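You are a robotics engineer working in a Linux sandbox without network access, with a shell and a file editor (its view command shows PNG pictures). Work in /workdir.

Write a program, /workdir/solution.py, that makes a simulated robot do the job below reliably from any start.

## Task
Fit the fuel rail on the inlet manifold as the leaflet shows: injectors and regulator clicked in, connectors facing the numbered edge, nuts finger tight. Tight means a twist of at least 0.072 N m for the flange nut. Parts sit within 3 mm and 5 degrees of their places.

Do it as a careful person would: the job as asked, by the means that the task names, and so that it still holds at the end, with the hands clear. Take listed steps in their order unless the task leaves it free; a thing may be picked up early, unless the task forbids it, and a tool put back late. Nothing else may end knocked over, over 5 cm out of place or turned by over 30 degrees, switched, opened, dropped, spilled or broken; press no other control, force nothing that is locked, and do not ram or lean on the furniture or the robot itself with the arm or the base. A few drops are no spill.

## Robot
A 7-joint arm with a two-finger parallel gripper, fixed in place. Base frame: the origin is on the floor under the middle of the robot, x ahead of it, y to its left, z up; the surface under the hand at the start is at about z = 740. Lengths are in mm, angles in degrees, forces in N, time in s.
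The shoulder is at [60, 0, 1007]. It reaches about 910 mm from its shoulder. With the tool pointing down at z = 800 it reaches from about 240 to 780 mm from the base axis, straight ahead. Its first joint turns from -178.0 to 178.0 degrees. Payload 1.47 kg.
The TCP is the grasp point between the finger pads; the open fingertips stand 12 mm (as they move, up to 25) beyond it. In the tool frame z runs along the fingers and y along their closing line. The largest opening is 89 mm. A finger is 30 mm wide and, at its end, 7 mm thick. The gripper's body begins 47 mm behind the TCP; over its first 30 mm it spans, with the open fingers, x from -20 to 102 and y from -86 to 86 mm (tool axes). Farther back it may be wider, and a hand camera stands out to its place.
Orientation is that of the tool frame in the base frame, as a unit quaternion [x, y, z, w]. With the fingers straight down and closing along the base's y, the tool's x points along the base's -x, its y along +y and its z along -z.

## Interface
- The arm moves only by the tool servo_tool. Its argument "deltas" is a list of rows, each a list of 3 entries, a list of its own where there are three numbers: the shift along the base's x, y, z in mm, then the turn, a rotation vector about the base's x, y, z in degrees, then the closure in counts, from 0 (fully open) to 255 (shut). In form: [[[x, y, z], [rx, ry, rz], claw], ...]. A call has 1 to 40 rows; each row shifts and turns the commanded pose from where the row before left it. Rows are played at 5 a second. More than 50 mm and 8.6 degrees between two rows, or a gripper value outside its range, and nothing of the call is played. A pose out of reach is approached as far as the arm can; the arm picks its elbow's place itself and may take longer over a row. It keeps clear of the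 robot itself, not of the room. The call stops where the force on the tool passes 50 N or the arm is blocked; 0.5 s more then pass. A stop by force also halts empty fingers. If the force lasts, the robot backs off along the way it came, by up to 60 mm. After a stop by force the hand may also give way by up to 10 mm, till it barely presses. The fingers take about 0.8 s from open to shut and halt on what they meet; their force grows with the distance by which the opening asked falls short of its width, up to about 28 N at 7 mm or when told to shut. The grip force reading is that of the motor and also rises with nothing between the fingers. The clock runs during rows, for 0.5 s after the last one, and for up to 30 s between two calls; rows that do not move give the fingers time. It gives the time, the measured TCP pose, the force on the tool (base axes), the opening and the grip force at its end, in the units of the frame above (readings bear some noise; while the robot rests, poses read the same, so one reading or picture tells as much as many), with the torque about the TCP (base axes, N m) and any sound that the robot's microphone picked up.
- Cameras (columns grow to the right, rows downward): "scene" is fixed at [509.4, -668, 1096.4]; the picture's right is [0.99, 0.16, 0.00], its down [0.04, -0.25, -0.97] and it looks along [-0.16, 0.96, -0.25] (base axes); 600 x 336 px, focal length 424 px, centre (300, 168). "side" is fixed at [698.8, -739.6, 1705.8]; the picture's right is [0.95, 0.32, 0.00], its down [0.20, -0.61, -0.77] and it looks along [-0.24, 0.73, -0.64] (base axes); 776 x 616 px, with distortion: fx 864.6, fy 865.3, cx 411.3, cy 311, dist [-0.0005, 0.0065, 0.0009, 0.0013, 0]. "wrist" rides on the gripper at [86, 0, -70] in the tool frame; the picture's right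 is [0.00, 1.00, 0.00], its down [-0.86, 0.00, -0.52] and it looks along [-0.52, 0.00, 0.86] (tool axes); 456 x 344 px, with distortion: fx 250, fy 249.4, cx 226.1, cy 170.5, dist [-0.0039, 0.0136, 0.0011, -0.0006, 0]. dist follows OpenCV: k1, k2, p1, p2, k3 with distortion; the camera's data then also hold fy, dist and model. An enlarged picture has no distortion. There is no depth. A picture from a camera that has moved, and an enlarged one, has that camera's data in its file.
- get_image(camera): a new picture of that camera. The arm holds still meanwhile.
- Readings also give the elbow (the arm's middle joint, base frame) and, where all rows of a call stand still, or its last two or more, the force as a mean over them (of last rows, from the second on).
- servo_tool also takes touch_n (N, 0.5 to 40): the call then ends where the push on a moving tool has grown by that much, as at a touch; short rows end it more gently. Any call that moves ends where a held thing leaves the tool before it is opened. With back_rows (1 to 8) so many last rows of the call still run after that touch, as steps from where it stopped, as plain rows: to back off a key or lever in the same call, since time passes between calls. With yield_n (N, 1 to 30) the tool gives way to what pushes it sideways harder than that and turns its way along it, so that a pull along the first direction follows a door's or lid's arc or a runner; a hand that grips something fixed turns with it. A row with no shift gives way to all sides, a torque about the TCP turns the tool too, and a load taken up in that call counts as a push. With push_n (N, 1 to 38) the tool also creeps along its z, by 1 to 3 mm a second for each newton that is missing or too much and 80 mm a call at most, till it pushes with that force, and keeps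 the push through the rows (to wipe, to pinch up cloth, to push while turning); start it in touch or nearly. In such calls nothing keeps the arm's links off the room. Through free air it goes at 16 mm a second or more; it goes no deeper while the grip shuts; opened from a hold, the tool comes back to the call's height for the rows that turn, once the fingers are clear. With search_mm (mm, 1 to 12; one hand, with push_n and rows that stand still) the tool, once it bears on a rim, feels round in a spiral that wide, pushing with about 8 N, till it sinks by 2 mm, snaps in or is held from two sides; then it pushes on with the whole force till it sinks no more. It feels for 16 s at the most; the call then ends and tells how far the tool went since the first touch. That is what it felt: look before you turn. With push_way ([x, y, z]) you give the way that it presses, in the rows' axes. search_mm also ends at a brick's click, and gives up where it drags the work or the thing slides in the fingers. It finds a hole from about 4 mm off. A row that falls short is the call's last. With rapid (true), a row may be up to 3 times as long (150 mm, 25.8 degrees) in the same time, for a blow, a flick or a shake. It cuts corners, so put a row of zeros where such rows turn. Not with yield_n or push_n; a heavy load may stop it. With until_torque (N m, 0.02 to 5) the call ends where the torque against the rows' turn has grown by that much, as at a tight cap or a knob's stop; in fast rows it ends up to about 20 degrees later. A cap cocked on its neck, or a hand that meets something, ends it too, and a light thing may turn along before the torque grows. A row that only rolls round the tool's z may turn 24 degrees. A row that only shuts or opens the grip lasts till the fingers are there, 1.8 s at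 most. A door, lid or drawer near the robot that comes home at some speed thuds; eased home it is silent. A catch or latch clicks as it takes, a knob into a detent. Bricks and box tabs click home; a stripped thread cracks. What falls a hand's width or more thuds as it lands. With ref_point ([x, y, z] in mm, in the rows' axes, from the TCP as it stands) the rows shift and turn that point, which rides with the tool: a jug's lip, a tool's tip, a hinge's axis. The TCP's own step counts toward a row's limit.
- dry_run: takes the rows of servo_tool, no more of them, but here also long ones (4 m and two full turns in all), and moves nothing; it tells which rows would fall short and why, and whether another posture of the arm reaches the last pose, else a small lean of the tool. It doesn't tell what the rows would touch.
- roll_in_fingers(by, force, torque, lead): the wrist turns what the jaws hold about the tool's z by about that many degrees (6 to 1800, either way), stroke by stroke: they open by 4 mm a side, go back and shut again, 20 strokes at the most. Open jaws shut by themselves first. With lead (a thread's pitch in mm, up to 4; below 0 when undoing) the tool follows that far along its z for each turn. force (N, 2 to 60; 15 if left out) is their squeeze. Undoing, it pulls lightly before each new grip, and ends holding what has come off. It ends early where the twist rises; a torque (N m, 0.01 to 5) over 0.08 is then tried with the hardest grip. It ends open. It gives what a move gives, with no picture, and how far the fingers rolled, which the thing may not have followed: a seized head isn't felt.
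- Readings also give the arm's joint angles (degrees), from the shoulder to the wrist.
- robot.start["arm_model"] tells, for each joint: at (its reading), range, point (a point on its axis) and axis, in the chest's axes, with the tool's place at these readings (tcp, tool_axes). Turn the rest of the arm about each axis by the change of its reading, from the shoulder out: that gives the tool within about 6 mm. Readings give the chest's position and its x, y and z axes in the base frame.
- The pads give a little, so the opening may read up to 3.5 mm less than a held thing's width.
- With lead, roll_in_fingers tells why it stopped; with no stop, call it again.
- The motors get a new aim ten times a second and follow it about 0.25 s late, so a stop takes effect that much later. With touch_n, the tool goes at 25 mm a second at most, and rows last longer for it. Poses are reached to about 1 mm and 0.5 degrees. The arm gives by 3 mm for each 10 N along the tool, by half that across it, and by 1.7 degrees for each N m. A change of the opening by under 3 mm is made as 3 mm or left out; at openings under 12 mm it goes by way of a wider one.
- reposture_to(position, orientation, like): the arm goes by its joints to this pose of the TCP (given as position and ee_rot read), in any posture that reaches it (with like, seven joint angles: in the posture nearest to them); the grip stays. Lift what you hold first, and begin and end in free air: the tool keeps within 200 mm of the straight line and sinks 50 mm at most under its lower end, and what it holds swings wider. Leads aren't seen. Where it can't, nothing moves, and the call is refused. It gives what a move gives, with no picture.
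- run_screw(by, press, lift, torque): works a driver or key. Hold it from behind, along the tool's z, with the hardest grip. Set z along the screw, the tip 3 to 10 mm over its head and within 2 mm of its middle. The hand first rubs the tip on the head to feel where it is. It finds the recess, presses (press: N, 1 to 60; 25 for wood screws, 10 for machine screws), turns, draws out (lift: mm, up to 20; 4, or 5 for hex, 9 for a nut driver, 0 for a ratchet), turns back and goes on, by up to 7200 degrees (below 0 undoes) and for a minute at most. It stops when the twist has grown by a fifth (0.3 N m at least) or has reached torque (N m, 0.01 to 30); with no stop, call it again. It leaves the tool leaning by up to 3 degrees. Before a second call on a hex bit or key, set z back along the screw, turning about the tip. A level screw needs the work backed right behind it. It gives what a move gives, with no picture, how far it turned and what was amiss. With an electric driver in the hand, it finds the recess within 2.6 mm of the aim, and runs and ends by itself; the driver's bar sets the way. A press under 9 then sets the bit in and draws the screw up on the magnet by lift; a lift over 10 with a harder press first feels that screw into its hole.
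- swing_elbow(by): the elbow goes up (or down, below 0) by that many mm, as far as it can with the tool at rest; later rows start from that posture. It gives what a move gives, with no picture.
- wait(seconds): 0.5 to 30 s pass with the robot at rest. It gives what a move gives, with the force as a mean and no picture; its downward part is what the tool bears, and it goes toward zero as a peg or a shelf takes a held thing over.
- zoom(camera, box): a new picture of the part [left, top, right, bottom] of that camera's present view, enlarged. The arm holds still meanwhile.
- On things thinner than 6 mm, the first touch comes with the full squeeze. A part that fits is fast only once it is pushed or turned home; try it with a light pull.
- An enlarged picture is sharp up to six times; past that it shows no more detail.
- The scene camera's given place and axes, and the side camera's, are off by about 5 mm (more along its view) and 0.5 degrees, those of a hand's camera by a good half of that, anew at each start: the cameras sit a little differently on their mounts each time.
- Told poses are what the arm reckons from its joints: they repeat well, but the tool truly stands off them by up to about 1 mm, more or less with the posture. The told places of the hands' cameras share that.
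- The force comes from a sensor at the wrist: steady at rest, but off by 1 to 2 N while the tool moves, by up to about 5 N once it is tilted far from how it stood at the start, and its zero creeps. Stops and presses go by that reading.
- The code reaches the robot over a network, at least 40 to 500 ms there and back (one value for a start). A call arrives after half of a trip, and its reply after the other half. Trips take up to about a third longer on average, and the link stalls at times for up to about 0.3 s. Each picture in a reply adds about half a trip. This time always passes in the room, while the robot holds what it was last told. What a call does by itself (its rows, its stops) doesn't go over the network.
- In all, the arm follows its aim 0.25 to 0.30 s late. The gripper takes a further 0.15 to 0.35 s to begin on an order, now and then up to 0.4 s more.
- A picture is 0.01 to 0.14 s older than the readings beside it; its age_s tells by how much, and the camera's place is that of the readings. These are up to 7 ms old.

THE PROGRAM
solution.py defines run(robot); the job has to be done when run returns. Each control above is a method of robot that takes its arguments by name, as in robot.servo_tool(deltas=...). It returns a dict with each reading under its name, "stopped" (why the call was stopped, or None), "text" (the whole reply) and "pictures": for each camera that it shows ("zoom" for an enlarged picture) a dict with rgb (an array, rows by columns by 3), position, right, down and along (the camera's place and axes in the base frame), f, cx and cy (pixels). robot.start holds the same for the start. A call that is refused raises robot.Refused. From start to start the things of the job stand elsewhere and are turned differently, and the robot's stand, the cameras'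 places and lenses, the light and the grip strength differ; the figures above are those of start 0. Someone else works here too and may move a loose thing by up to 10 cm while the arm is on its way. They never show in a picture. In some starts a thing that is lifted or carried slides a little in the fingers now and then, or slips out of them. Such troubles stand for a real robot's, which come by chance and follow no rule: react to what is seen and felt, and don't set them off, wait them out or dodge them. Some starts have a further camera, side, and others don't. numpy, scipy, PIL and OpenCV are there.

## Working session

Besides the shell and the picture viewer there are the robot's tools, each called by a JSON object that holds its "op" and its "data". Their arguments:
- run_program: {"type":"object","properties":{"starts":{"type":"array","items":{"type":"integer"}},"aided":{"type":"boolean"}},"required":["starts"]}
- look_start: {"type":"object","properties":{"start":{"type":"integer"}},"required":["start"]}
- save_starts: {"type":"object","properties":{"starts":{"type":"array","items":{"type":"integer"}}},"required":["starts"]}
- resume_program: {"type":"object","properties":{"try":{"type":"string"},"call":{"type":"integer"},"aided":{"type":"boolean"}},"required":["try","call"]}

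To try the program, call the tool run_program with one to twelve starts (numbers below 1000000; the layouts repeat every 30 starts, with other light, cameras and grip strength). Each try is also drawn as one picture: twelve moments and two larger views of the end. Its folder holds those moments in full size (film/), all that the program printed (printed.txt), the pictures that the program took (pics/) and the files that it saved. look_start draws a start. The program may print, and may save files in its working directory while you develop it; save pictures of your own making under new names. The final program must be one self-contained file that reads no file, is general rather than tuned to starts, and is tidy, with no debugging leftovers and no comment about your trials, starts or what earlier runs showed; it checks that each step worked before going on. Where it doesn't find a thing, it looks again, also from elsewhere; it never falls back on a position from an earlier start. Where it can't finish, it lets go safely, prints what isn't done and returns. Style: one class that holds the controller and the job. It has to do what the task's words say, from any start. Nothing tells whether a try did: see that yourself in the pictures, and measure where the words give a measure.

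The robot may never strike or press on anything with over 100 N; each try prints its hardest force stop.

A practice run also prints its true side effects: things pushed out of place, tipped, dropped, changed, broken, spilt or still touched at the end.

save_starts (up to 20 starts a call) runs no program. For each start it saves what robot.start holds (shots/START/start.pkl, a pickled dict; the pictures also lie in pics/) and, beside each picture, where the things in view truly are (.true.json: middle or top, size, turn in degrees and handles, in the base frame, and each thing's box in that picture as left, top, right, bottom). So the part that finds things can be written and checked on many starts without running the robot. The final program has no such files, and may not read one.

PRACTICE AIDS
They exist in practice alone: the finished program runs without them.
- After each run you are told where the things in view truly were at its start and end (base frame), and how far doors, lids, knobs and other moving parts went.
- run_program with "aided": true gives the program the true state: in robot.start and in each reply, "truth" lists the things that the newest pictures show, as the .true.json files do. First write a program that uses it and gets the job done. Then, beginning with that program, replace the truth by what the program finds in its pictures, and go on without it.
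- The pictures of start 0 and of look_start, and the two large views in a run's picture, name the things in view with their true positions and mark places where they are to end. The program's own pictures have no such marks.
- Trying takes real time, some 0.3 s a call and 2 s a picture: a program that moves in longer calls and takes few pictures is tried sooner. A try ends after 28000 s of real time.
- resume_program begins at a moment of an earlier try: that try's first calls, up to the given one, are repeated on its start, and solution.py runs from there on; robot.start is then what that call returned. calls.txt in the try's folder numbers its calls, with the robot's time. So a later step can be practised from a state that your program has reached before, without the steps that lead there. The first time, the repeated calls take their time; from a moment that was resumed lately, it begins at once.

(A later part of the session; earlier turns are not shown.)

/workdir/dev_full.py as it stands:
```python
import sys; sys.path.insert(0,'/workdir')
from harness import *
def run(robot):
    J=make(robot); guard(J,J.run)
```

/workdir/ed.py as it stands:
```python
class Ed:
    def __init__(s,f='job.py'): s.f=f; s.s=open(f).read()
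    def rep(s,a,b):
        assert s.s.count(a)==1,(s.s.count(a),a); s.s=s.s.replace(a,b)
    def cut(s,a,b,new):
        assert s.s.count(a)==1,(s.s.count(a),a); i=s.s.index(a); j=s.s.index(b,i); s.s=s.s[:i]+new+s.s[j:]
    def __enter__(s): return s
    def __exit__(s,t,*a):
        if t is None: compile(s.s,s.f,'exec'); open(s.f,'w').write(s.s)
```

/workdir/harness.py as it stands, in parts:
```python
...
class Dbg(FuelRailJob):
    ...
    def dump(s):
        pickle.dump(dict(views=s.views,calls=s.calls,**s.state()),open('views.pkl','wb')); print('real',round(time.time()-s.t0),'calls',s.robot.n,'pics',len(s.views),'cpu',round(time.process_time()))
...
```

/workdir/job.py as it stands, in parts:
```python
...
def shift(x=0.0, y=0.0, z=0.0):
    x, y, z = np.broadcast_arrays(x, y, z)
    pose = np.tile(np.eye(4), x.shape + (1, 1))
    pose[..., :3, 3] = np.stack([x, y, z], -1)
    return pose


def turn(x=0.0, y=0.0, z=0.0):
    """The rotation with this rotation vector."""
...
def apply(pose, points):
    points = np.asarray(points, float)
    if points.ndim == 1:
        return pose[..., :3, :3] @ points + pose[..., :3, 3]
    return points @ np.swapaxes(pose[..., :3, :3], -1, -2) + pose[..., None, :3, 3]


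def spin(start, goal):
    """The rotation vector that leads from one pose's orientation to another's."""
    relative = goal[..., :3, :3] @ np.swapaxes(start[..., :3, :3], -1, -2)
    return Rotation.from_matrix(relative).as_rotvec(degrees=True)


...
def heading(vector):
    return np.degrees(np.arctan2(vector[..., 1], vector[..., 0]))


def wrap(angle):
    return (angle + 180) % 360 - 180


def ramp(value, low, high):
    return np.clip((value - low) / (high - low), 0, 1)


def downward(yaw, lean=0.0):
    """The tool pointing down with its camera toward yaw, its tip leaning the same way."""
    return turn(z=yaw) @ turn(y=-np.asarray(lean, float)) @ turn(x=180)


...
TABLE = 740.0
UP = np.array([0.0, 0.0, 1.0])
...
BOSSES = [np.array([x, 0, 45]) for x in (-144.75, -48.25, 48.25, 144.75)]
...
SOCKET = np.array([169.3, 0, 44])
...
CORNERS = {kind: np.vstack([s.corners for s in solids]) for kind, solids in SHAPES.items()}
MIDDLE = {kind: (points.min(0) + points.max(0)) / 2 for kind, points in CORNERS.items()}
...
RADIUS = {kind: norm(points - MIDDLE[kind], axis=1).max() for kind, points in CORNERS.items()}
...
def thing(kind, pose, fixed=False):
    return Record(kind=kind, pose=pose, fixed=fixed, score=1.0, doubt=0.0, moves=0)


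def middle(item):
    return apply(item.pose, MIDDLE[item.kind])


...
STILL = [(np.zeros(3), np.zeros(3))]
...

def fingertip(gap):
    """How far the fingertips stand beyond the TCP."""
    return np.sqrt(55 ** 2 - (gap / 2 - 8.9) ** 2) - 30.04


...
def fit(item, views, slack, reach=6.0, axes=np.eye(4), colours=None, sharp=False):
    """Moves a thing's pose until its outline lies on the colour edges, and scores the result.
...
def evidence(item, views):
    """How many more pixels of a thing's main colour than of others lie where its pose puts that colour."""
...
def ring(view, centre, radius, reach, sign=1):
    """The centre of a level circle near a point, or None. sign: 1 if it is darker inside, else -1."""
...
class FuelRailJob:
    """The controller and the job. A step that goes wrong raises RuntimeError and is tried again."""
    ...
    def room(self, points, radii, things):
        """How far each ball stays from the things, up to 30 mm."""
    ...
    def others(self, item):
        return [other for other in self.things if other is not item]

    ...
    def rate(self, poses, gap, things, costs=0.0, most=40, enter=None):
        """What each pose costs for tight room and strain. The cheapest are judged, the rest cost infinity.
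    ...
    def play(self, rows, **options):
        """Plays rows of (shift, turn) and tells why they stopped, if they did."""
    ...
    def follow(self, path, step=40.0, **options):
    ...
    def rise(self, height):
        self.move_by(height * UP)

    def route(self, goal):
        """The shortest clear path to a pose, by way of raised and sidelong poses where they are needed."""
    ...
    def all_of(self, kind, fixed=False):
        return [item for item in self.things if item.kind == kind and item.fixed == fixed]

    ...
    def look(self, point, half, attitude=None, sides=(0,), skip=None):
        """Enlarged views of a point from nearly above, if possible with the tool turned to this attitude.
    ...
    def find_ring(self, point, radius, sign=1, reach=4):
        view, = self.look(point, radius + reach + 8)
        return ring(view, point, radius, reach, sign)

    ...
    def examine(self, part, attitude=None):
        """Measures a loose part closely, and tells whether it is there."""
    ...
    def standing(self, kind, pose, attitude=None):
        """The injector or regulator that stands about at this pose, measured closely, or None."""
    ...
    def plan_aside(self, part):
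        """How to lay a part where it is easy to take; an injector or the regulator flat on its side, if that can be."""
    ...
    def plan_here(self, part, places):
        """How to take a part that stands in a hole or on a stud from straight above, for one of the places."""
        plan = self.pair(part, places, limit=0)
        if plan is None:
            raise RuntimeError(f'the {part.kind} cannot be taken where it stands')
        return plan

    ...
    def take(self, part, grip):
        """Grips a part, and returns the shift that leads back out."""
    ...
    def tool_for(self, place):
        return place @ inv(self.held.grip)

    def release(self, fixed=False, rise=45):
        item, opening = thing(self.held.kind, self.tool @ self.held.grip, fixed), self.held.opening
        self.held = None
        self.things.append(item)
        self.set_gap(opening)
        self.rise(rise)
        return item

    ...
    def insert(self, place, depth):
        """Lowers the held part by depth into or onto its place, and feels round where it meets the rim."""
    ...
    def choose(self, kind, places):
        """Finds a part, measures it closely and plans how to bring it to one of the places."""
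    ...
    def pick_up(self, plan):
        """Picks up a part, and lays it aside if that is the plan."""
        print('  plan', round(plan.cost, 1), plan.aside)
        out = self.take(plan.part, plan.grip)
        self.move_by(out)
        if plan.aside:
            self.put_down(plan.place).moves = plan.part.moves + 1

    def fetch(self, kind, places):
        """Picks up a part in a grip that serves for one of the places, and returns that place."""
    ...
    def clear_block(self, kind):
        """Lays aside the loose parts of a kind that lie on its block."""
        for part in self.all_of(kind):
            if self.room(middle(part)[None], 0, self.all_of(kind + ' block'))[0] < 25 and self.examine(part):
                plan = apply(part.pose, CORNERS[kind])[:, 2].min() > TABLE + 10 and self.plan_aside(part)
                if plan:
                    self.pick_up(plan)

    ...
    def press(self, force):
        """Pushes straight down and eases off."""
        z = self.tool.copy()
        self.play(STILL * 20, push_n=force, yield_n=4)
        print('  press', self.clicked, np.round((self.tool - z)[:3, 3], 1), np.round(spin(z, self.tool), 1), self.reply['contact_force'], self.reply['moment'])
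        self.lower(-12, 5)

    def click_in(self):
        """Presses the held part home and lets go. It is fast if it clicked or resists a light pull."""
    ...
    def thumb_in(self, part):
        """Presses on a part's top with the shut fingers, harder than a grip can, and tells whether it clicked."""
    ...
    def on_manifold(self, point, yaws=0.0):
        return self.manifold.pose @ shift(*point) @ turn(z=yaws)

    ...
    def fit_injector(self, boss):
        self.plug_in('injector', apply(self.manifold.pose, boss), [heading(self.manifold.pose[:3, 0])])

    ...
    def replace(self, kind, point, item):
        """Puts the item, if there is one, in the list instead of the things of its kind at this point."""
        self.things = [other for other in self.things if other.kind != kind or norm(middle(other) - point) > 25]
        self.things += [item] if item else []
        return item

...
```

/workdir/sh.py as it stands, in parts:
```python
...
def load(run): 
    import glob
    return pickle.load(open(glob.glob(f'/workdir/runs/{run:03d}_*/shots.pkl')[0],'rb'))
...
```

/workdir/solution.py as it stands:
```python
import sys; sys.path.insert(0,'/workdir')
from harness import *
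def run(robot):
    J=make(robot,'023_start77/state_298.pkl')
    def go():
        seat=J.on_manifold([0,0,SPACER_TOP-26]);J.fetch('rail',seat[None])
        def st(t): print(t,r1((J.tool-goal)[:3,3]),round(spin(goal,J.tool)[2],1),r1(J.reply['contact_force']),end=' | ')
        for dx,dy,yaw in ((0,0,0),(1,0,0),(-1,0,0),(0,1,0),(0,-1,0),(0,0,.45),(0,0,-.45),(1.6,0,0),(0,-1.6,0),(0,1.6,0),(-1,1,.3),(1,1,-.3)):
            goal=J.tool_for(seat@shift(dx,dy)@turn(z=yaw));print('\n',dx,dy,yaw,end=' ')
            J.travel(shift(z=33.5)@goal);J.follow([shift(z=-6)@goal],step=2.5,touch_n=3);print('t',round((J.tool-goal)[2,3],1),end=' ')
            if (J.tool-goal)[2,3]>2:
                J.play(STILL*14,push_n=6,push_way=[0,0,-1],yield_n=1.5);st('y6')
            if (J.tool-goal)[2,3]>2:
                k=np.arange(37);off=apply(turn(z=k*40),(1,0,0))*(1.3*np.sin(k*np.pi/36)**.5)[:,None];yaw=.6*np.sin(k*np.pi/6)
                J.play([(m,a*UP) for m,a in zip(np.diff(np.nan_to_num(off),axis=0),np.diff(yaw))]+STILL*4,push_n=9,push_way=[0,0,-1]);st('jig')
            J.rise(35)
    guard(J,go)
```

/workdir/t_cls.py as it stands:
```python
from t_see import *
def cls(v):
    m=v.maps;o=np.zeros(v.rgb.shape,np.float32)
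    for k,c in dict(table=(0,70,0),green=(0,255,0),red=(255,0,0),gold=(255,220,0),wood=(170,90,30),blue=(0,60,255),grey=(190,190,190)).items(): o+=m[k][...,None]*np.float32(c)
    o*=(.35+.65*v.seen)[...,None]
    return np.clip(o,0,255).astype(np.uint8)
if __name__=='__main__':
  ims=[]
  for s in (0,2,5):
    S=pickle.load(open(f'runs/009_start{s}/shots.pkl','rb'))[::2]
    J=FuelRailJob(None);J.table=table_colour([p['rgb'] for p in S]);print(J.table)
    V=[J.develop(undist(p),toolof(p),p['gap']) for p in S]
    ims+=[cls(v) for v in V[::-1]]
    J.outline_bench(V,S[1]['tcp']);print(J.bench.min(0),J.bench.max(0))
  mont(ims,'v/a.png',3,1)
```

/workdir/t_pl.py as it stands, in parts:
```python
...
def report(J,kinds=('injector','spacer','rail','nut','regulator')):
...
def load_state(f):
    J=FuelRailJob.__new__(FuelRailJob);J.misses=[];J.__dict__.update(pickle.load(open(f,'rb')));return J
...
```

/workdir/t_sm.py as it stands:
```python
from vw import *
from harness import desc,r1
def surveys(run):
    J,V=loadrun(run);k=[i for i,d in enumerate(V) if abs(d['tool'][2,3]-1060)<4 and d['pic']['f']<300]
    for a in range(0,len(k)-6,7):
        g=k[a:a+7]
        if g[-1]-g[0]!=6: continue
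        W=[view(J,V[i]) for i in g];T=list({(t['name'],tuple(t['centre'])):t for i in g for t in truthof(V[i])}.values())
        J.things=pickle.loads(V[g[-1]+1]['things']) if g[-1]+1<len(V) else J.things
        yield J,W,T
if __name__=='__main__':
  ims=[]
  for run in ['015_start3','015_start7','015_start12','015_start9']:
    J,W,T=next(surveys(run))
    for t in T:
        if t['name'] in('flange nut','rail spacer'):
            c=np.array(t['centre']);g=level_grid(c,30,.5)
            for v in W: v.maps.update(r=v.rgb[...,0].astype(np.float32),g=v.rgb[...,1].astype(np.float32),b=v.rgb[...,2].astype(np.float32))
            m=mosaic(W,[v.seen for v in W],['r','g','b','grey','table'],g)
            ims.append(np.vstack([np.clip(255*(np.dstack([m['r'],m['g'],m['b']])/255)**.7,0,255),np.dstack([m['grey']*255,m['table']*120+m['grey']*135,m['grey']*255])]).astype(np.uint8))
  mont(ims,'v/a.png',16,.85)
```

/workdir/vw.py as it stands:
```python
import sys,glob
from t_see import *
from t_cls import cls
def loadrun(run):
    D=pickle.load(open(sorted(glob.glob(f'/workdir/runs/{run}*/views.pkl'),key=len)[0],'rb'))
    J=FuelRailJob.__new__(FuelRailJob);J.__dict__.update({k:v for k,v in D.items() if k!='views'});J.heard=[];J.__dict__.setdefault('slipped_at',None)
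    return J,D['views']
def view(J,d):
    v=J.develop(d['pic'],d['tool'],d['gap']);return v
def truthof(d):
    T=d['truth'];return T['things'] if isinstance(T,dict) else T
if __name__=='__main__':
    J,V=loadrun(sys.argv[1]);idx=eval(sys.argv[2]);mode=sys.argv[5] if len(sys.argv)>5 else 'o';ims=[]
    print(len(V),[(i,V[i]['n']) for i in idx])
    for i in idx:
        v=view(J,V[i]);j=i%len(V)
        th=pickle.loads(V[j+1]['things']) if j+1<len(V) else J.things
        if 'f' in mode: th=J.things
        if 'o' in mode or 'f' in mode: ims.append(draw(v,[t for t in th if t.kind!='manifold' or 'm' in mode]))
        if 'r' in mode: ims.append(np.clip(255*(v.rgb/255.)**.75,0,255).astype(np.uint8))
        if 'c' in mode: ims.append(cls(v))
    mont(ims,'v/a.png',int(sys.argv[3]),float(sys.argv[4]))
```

```bash
cd /workdir; cat > t_tilt.py <<'EOF'
import sys,glob,re
from vw import *
data=[]
for f in sorted(glob.glob('runs/023_*/log.txt')+glob.glob('runs/022_start6[0-3]/log.txt')):
    J,V=loadrun(f.split('/')[1]);L=open(f).read().split('\n');c=0
    for l in L:
        m=re.match(r'\[(\d+) .*standing (\S+).* t(\d+)$',l)
        if not m: continue
        c+=1
        if c%3 and 'None' not in l and m[3]=='0': continue
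        n=int(m[1]);D=[d for d in V if d['n']<=n][-2:]
        part=pickle.loads(D[-1]['things'])[-1]
        data.append((f[5:-8],n,part.kind,part.pose,l,[{k:d[k] for k in('pic','tool','gap')} for d in D],J.table,J.mount))
pickle.dump(data,open('v/stand.pkl','wb'));print(len(data))
EOF
python3 t_tilt.py; cat > t_tilt2.py <<'EOF'
from vw import *
J=FuelRailJob.__new__(FuelRailJob);out=[]
for run,n,kind,pose,l,D,J.table,J.mount in pickle.load(open('v/stand.pkl','rb')):
    views=[view(J,d) for d in D];colours=LOOKS[kind].colours[:1]
    guesses=[fit(thing(kind,pose@turn(z=yaw)),views,(5,5,.05,.01,.01,20),colours=colours) for yaw in range(0,360,40 if kind=='injector' else 360)]
    P=max(guesses,key=lambda g:evidence(g,views)).pose
    a=fit(thing(kind,P),views,(5,5,2,.01,.01,20),2.5,colours=colours,sharp=True)
    b=fit(thing(kind,P),views,(5,5,2,5,5,20),4,colours=colours);fit(b,views,(5,5,2,5,5,20),2.5,colours=colours,sharp=True)
    t=np.degrees(np.arccos(min(1,b.pose[2,2])));tt=int(l.split(' t')[-1])
    if 'None' in l or tt: print(run,n,kind,l.split('standing')[1][:40],'|',round(a.score,2),round(b.score,2),round(t,1),np.round((b.pose-pose)[:3,3],1),round(heading(b.pose[:3,0]),1))
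    else: out.append((kind=='injector',a.score,b.score,t,norm((b.pose-pose)[:2,3]),norm((a.pose-pose)[:2,3])))
out=np.array(out)
for k in(1,0): print(k,(out[:,0]==k).sum(),np.round(np.percentile(out[out[:,0]==k][:,1:],[0,50,90,100],axis=0).T,2).tolist())
EOF
python3 t_tilt2.py
```

```text
80
022_start60 855 regulator  regulator@[694.1, 164.7, 782.3] ax[-0.0 | 0.7 0.85 13.8 [1.4 1.6 4.5] 70.9
022_start60 883 regulator  None T[97.6, -32.8, -131.5] y176 t95 | 0.14 0.18 3.4 [ 2.5 -2.1  1.5] 85.5
023_start68 247 injector  None T[-1.0, -0.8, 0.1] y0 t5 | 0.68 0.88 4.6 [0.1 1.9 2.1] -0.6
023_start68 276 injector  None T[-1.4, -3.0, 0.1] y0 t5 | 0.68 0.89 4.7 [-0.2 -0.2  2.3] -0.5
023_start68 316 injector  None T[-1.3, -2.7, 0.1] y0 t5 | 0.58 0.87 4.4 [-0.1  0.2  2. ] -0.1
023_start68 346 injector  None T[-1.0, -2.4, 0.1] y0 t5 | 0.66 0.87 4.6 [0.1 0.5 2.3] -0.3
023_start68 382 injector  None T[-1.7, -2.5, 0.0] y0 t5 | 0.58 0.87 4.4 [-0.4  0.4  1.6] 0.0
023_start68 421 injector  None T[-1.0, -3.5, 0.1] y0 t5 | 0.56 0.77 5.1 [ 1.4 -0.4  2.3] -1.9
023_start68 460 injector  None T[-1.2, -3.0, 0.1] y0 t5 | 0.68 0.9 4.7 [-0.1 -0.2  2.4] -0.5
023_start68 501 injector  None T[7.3, -1.2, 0.1] y-2 t0 | 0.69 0.66 0.3 [ 8.  -1.1  1.3] 19.2
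023_start68 1091 regulator  None T[196.8, 292.4, -0.3] y-171 t0 | 0.06 0.07 2.4 [0.6 2.5 0.9] 3.9
023_start68 1297 regulator  None T[196.9, 286.4, -0.3] y-171 t0 | 0.11 0.13 6.4 [-1.7  1.1  0.2] -6.1
023_start71 676 regulator  None T[-109.7, 315.5, -0.3] y127 t0 | 0.06 0.08 9.4 [ 2.5 -5.1  2.8] 5.1
1 41 [[0.81, 0.86, 0.88, 0.9], [0.54, 0.85, 0.88, 0.9], [0.06, 0.17, 0.47, 14.85], [0.16, 0.48, 1.24, 11.15], [0.09, 0.42, 1.23, 2.0]]
0 26 [[0.81, 0.85, 0.86, 0.88], [0.82, 0.85, 0.87, 0.88], [0.42, 1.31, 2.61, 3.72], [0.04, 0.94, 2.45, 2.86], [0.03, 0.52, 1.34, 2.08]]
```

```bash
cd /workdir; cat > /tmp/s.py <<'EOF'
import sys;sys.path.insert(0,'/workdir')
from vw import *
for run,a,b in (('023_start75',524,531),('023_start72',163,168),('022_start63',603,608),('022_start63',647,652)):
  J,V=loadrun(run)
  for n,r in J.calls:
    if a<=n<=b: print(n,r['time'],r['position'],r['finger_gap'],r['gripper_force'],r['contact_force'],r.get('heard'),str(r['stopped'])[:130])
  print()
EOF
python3 /tmp/s.py
```

```text
524 1557.5 [343.8, -435.4, 771.8] 41.9 28.0 [-1.7, -0.3, 0.3] None None
525 1558.9 [344.0, -434.7, 813.8] 41.9 28.0 [-1.9, -0.4, -1.2] None None
526 1560.8 [368.8, -395.8, 816.9] 31.3 0.1 [-0.6, 0.1, 0.7] None stopped in row 7: the held thing left the tool; the commanded pose is now the measured one
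527 1562.2 [368.9, -395.8, 817.0] 0.0 22.9 [-1.4, 0.0, 0.5] None None
528 1563.5 [368.9, -395.8, 816.9] 9.9 0.0 [-1.3, 0.0, 0.4] thud, thud, thud None
529 1564.9 [369.0, -395.8, 856.6] 9.9 0.1 [-0.6, -0.1, 0.4] None None
530 1566.8 [369.0, -395.9, 856.5] 88.7 0.0 [-0.7, -0.1, 0.2] None None
531 1570.5 [275.4, -538.1, 1060.0] 88.7 0.0 [-1.1, 0.2, -0.4] None None

163 414.4 [330.7, 424.6, 813.2] 37.2 24.8 [0.2, 0.2, -0.1] None None
164 420.8 [444.7, 265.9, 822.7] 34.0 24.8 [1.2, -2.1, 3.4] None None
165 422.4 [444.7, 265.9, 822.6] 34.0 24.2 [1.3, -2.1, 3.2] None None
166 423.9 [443.9, 266.3, 851.5] 33.6 24.4 [0.3, -0.3, 0.0] None None
167 429.7 [330.6, 422.8, 816.4] 33.6 24.3 [0.1, -0.1, 0.1] None None
168 434.7 [331.0, 422.9, 769.6] 33.6 24.2 [-0.4, -0.2, 0.8] None stopped in row 21: the force on the tool changed by as much as was asked; the commanded pose now lies on the row's line, as far al

603 1649.4 [600.5, -179.5, 794.2] 41.6 27.0 [-0.5, 0.0, 0.6] None None
604 1650.8 [600.2, -179.0, 829.6] 30.4 0.4 [-0.4, 0.3, 0.2] None stopped in row 4: the held thing left the tool; the commanded pose is now the measured one
605 1652.2 [600.1, -179.2, 829.6] 6.1 27.2 [-0.9, -0.1, 0.3] None None
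606 1653.6 [600.1, -178.3, 859.5] 6.1 26.3 [-0.5, 0.2, -0.5] None None
607 1657.9 [481.2, -267.9, 827.0] 0.0 19.8 [-0.4, 0.1, 0.4] None stopped in row 18: the held thing left the tool; the commanded pose is now the measured one
608 1659.3 [481.1, -268.1, 826.9] 0.0 20.2 [-0.5, 0.1, 0.4] None None

647 1738.1 [602.3, -176.5, 799.3] 42.9 25.5 [-0.1, 1.0, 5.4] None None
648 1754.9 [596.6, -174.7, 798.6] 40.6 22.2 [-0.1, -1.8, 5.2] None None
649 1756.3 [596.6, -174.7, 798.6] 40.6 21.7 [-0.1, -2.0, 5.0] None None
650 1757.7 [596.7, -173.4, 826.5] 40.6 21.9 [-0.2, 0.0, -0.5] None None
651 1764.7 [459.8, -225.1, 824.4] 40.6 22.5 [-0.4, -0.3, -0.7] None None
652 1769.4 [460.1, -225.1, 779.2] 40.6 22.1 [-0.4, 0.1, 0.6] None stopped in row 21: the force on the tool changed by as much as was asked; the commanded pose now lies on the row's line, as far al
```

```bash
cd /workdir; cat > /tmp/e2.py <<'EOF'
from ed import Ed
with Ed() as e:
    e.cut('''# The parts that plug in: the holes''','''def thing(''','''# The holes of the injector block, and the radius of every hole that a part plugs into.
HOLES = [(4 + x, y, 22) for x in (-30, 30) for y in (-29, 29)]
BORE = 7.5

# The parts that plug in, and how deep they go.
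DEPTHS = {'injector': 12.6, 'regulator': 10.5}


''')
    e.rep('''STILL = [(np.zeros(3), np.zeros(3))]
''','''STILL = [(np.zeros(3), np.zeros(3))]
JIGGLE = [(apply(turn(z=40 * row), (0.8, 0, 0)), 0.3 * np.cos(row * np.pi / 6) * UP) for row in range(36)]
''')
    e.rep('''stopped = self.follow(self.route(goal), step=48)''','''stopped = self.follow(self.route(goal), step=30 if self.held else 48)''')
    e.cut('''        part.pose = max(guesses, key=lambda guess: evidence(guess, views)).pose
        if fit(part''','''        self.things = self.others(part) + [item''','''        part.pose = max(guesses, key=lambda guess: evidence(guess, views)).pose
        leaning = fit(thing(kind, part.pose), views, (5, 5, 2, 5, 5, 20), 4, colours=colours)
        fit(leaning, views, (5, 5, 2, 5, 5, 20), 2.5, colours=colours, sharp=True)
        fit(part, views, (5, 5, 2, 0.01, 0.01, 20), 2.5, colours=colours, sharp=True)
        if leaning.score > part.score + 0.05 and leaning.pose[2, 2] > np.cos(np.radians(10)):
            part.pose, part.score = leaning.pose, leaning.score
        if part.score > 0.7:
            part.pose[2, 3] = pose[2, 3]
            return part
''')
    e.cut('''        for feel in ({'yield_n': 1.5}''','''    def choose(''','''        caught = max(3, depth - 8)
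        for feel in ({'yield_n': 1.5}, {'search_mm': 5}, {'yield_n': 1.5}, None):
            print('  ins', np.round((self.tool - goal)[:3, 3], 1), np.round(spin(goal, self.tool), 1), self.reply['contact_force'])
            off = (self.tool - goal)[:3, 3]
            if off[2] > depth + 3 or norm(off[:2]) > 4:
                break
            if off[2] < (3 if feel else caught):
                return
            if off[2] < caught and 'search_mm' in feel:
                self.play(JIGGLE + STILL * 4, push_n=9, push_way=[0, 0, -1])
            elif feel:
                self.play(STILL * 14, push_n=6, push_way=[0, 0, -1], **feel)
        raise RuntimeError(f'the {self.held.kind} did not go into its place')

''')
    e.cut('''    def clear_block(self, kind):''','''    def press(self, force):''','''    def clear_block(self, block):
        """Lays aside the injectors that lie on the block."""
        for part in self.all_of('injector'):
            if self.room(middle(part)[None], 0, [block])[0] < 25 and self.examine(part):
                plan = apply(part.pose, CORNERS[part.kind])[:, 2].min() > TABLE + 10 and self.plan_aside(part)
                if plan:
                    self.pick_up(plan)

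    def block_places(self, block):
        """The poses of an injector in the block's free holes from which it can be taken from above, and one that stands there."""
        view, = self.look(middle(block) + 11 * UP, RADIUS[block.kind] * 0.8, skip=block)
        guesses = apply(block.pose, HOLES)
        holes = [ring(view, guess, BORE, 12) for guess in guesses]
        free = np.array([hole is not None for hole in holes])
        if free.sum() < 2:
            raise RuntimeError('the holes of the injector block are not in sight')
        mouths = np.array([hole for hole in holes if hole is not None])
        self.things = [item for item in self.things if not (item.fixed and item.kind == 'injector' and item.pose[2, 3] < TABLE + 20)]
        tips = guesses[~free] + (mouths - guesses[free]).mean(0) - DEPTHS['injector'] * UP
        parts = [self.standing('injector', shift(*tip)) for tip in tips]
        if self.tries:
            self.clear_block(block)
        places = np.concatenate([shift(*mouth - DEPTHS['injector'] * UP) @ turn(z=np.arange(0, 360, 15)) for mouth in mouths])
        usable = np.isfinite(self.rate(places @ shift(z=47) @ downward(90), 35, self.things, most=100))
        return places[usable], next(filter(None, parts), None)

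    def stand_up(self, kind, seats):
        """Stands a part in its seat, or an injector in the block if that will serve, and returns its pose."""
        places = seats
        for block in self.all_of('injector block') if kind == 'injector' and self.tries % 6 != 5 else ():
            holes, part = self.block_places(block)
            if part:
                return part.pose
            places = holes if len(holes) else seats
        place = self.fetch(kind, places)
        self.insert(place, DEPTHS[kind])
        part = self.release(fixed=True)
        part.pose = shift(*place[:3, 3]) @ turn(z=heading(part.pose[:3, 0]))
        return part.pose

''')
    e.cut('''        hole, fast, pressed = self.find_ring(mouth, 7.5)''','''    def fit_injector(''','''        hole, fast, pressed = self.find_ring(mouth, BORE), False, False
        seats = shift(*(mouth if hole is None else hole) - DEPTHS[kind] * UP) @ turn(z=yaws)
        pose = seats[0]
        if hole is not None or not self.standing(kind, pose):
            self.replace(kind, apply(pose, MIDDLE[kind]), None)
            pose = self.stand_up(kind, seats)
        for _ in range(6):
            part = self.standing(kind, pose, self.tool if fast else None)
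            if part is None:
                raise RuntimeError(f'the {kind} does not stand where it was put')
            seated = norm((part.pose - seats[0])[:3, 3]) < 10
            error = wrap(yaws[0] - heading(part.pose[:3, 0])) if len(yaws) == 1 else 0.0
            print('  off', np.round((part.pose - seats[0])[:3, 3], 1), round(error, 1))
            if pressed and abs(error) < 3.2:
                if fast:
                    return
                fast, pressed = self.thumb_in(part), False
                pressed = fast
                continue
            plan = self.plan_here(part, seats)
            self.take(part, plan.grip)
            if seated and not pressed:
                self.clicked = False
                pose = shift(*part.pose[:3, 3]) @ turn(z=heading(part.pose[:3, 0]) + error)
                self.follow([self.tool_for(pose)], until_torque=0.4)
            else:
                self.rise(35)
                self.insert(plan.place, DEPTHS[kind])
                pose = plan.place
            fast, pressed = self.click_in(), True
        raise RuntimeError(f'the {kind} is not clicked in straight')

''')
    e.rep('''                fast, pressed = self.thumb_in(part), False
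                pressed = fast
''','''                fast = pressed = self.thumb_in(part)
''')
EOF
PYTHONPATH=. python3 /tmp/e2.py; grep -n "BORES\|HOLES\|7\.5" job.py t_pl.py | cut -c1-160; cat t_pl.py
```

```text
job.py:191:HOLES = [(4 + x, y, 22) for x in (-30, 30) for y in (-29, 29)]
job.py:192:BORE = 7.5
job.py:1035:        for reach, marks in ((12, [(b, 7.5, 1) for b in BOSSES]),
job.py:1036:                             (2, [(b, 7.5, 1) for b in BOSSES] + [(s, 3, -1) for s in STUDS])):
job.py:1395:        guesses = apply(block.pose, HOLES)
t_pl.py:4:    P=np.concatenate([shift(*h-depth*UP)@turn(z=np.arange(0,360,15)) for h in apply(b.pose,HOLES[kind])])
from t_sm import *
def block_places(J,kind):
    b,=J.all_of(kind+' block');depth=12.6 if kind=='injector' else 10.5
    P=np.concatenate([shift(*h-depth*UP)@turn(z=np.arange(0,360,15)) for h in apply(b.pose,HOLES[kind])])
    return P[np.isfinite(J.rate(P@shift(z=47)@downward(90),35,J.things,most=100))] if kind=='injector' else P
def places(J,kind):
    if kind in('injector','regulator'): return block_places(J,kind)
    if kind=='rail': return J.on_manifold([0,0,88])[None]
    return J.on_manifold([*STUDS[0][:2],POST_TOP+(40 if kind=='nut' else 0)],np.arange(0,360,30))
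def show(p): return 'NONE' if p is None else f"{'A' if p.aside else ''}{p.cost:.0f}(w{p.grip.width:.0f} t{np.degrees(np.arccos(-p.grip.tool[2,2])):.0f})"
def report(J,kinds=('injector','spacer','rail','nut','regulator')):
    o=[]
    for kind in kinds:
        for p in J.all_of(kind):
            p.__dict__.setdefault('doubt',0);p.__dict__.setdefault('moves',0)
            if p.doubt>20: continue
            t0=time.time();P=places(J,kind);pl=J.plan(p,P);s=f"{kind[:3]} r{norm((middle(p)-J.shoulder)[:2]):.0f} {show(pl)}"
            if pl and pl.aside:
                old=p.pose;p.pose=pl.place;p.moves=1;s+='>'+show(J.plan(p,P));p.pose=old
            o.append(s+(f' {time.time()-t0:.0f}s' if time.time()-t0>3 else ''))
    return o
def load_state(f):
    J=FuelRailJob.__new__(FuelRailJob);J.misses=[];J.__dict__.update(pickle.load(open(f,'rb')));return J
if __name__=='__main__':
    for run in sys.argv[1:]:
        f=min(glob.glob(f'runs/{run}/state_*.pkl'),key=lambda f:int(f.split('_')[-1][:-4]))
        print(run,'; '.join(report(load_state(f))),flush=True)
```

```bash
cd /workdir; cat > /tmp/e3.py <<'EOF'
from ed import Ed
with Ed() as e:
    e.rep('''JIGGLE = [(apply(turn(z=40 * row), (0.8, 0, 0)), 0.3 * np.cos(row * np.pi / 6) * UP) for row in range(36)]
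''','')
    e.rep('''def fingertip(gap):''','''def jiggle():
    """Rows that circle and twist a little, and end where they began."""
    steps = np.arange(37)
    size = ramp(np.minimum(steps, steps[::-1]), 0, 6)
    shifts = 1.3 * size[:, None] * turn(z=40 * steps)[:, :3, 0]
    twists = 0.6 * np.outer(size * np.sin(steps * np.pi / 6), UP)
    return list(zip(np.diff(shifts, axis=0), np.diff(twists, axis=0)))


def fingertip(gap):''')
    e.rep('JIGGLE + STILL','jiggle() + STILL')
    e.rep("[(b, 7.5, 1) for b in BOSSES]),","[(b, BORE, 1) for b in BOSSES]),")
    e.rep("[(b, 7.5, 1) for b in BOSSES] +","[(b, BORE, 1) for b in BOSSES] +")
with Ed('t_pl.py') as e:
    e.rep("apply(b.pose,HOLES[kind])","apply(b.pose,HOLES)")
    e.rep("    if kind in('injector','regulator'): return block_places(J,kind)","    if kind=='injector': return block_places(J,kind)\n    if kind=='regulator': return J.on_manifold(SOCKET+[0,0,88-10.5],np.arange(0,360,15))")
EOF
PYTHONPATH=. python3 /tmp/e3.py
cat > /tmp/s.py <<'EOF'
import sys;sys.path.insert(0,'/workdir')
from t_pl import *
for d in sorted(glob.glob('runs/02[23]_*')):
    L=[l for l in open(d+'/log.txt') if '>> fit_regulator' in l]
    if not L: continue
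    J=load_state(f"{d}/state_{L[0][1:].split()[0]}.pkl");print(d[5:],report(J,('regulator',)),flush=True)
EOF
python3 /tmp/s.py
```

```text
022_start60 ['reg r435 3(w42 t22)']
022_start62 ['reg r610 A47(w42 t1)>10(w42 t42) 6s']
022_start63 ['reg r343 11(w42 t42)']
022_start64 ['reg r286 16(w42 t0)']
022_start65 ['reg r593 A48(w42 t15)>11(w42 t42) 6s']
022_start66 ['reg r722 6(w42 t0)']
022_start67 ['reg r528 6(w42 t30)']
022_start69 ['reg r474 8(w42 t42)']
023_start61 ['reg r560 6(w42 t58)']
023_start64 ['reg r289 8(w42 t42)']
023_start68 ['reg r764 2(w42 t15) 7s']
023_start70 ['reg r713 A51(w42 t7)>10(w42 t50) 5s']
023_start71 ['reg r656 A48(w42 t2)>8(w42 t58) 4s']
023_start72 ['reg r507 8(w42 t58)']
023_start73 ['reg r443 A51(w42 t7)>11(w42 t42) 7s']
023_start74 ['reg r714 3(w42 t22)']
023_start75 ['reg r523 10(w42 t42)']
023_start76 ['reg r453 27(w42 t34)']
023_start77 ['reg r552 A54(w42 t21)>11(w42 t50) 4s']
023_start78 ['reg r495 13(w42 t44)']
```

```bash
cd /workdir; cp dev_full.py solution.py
```

```text
(no output)
```

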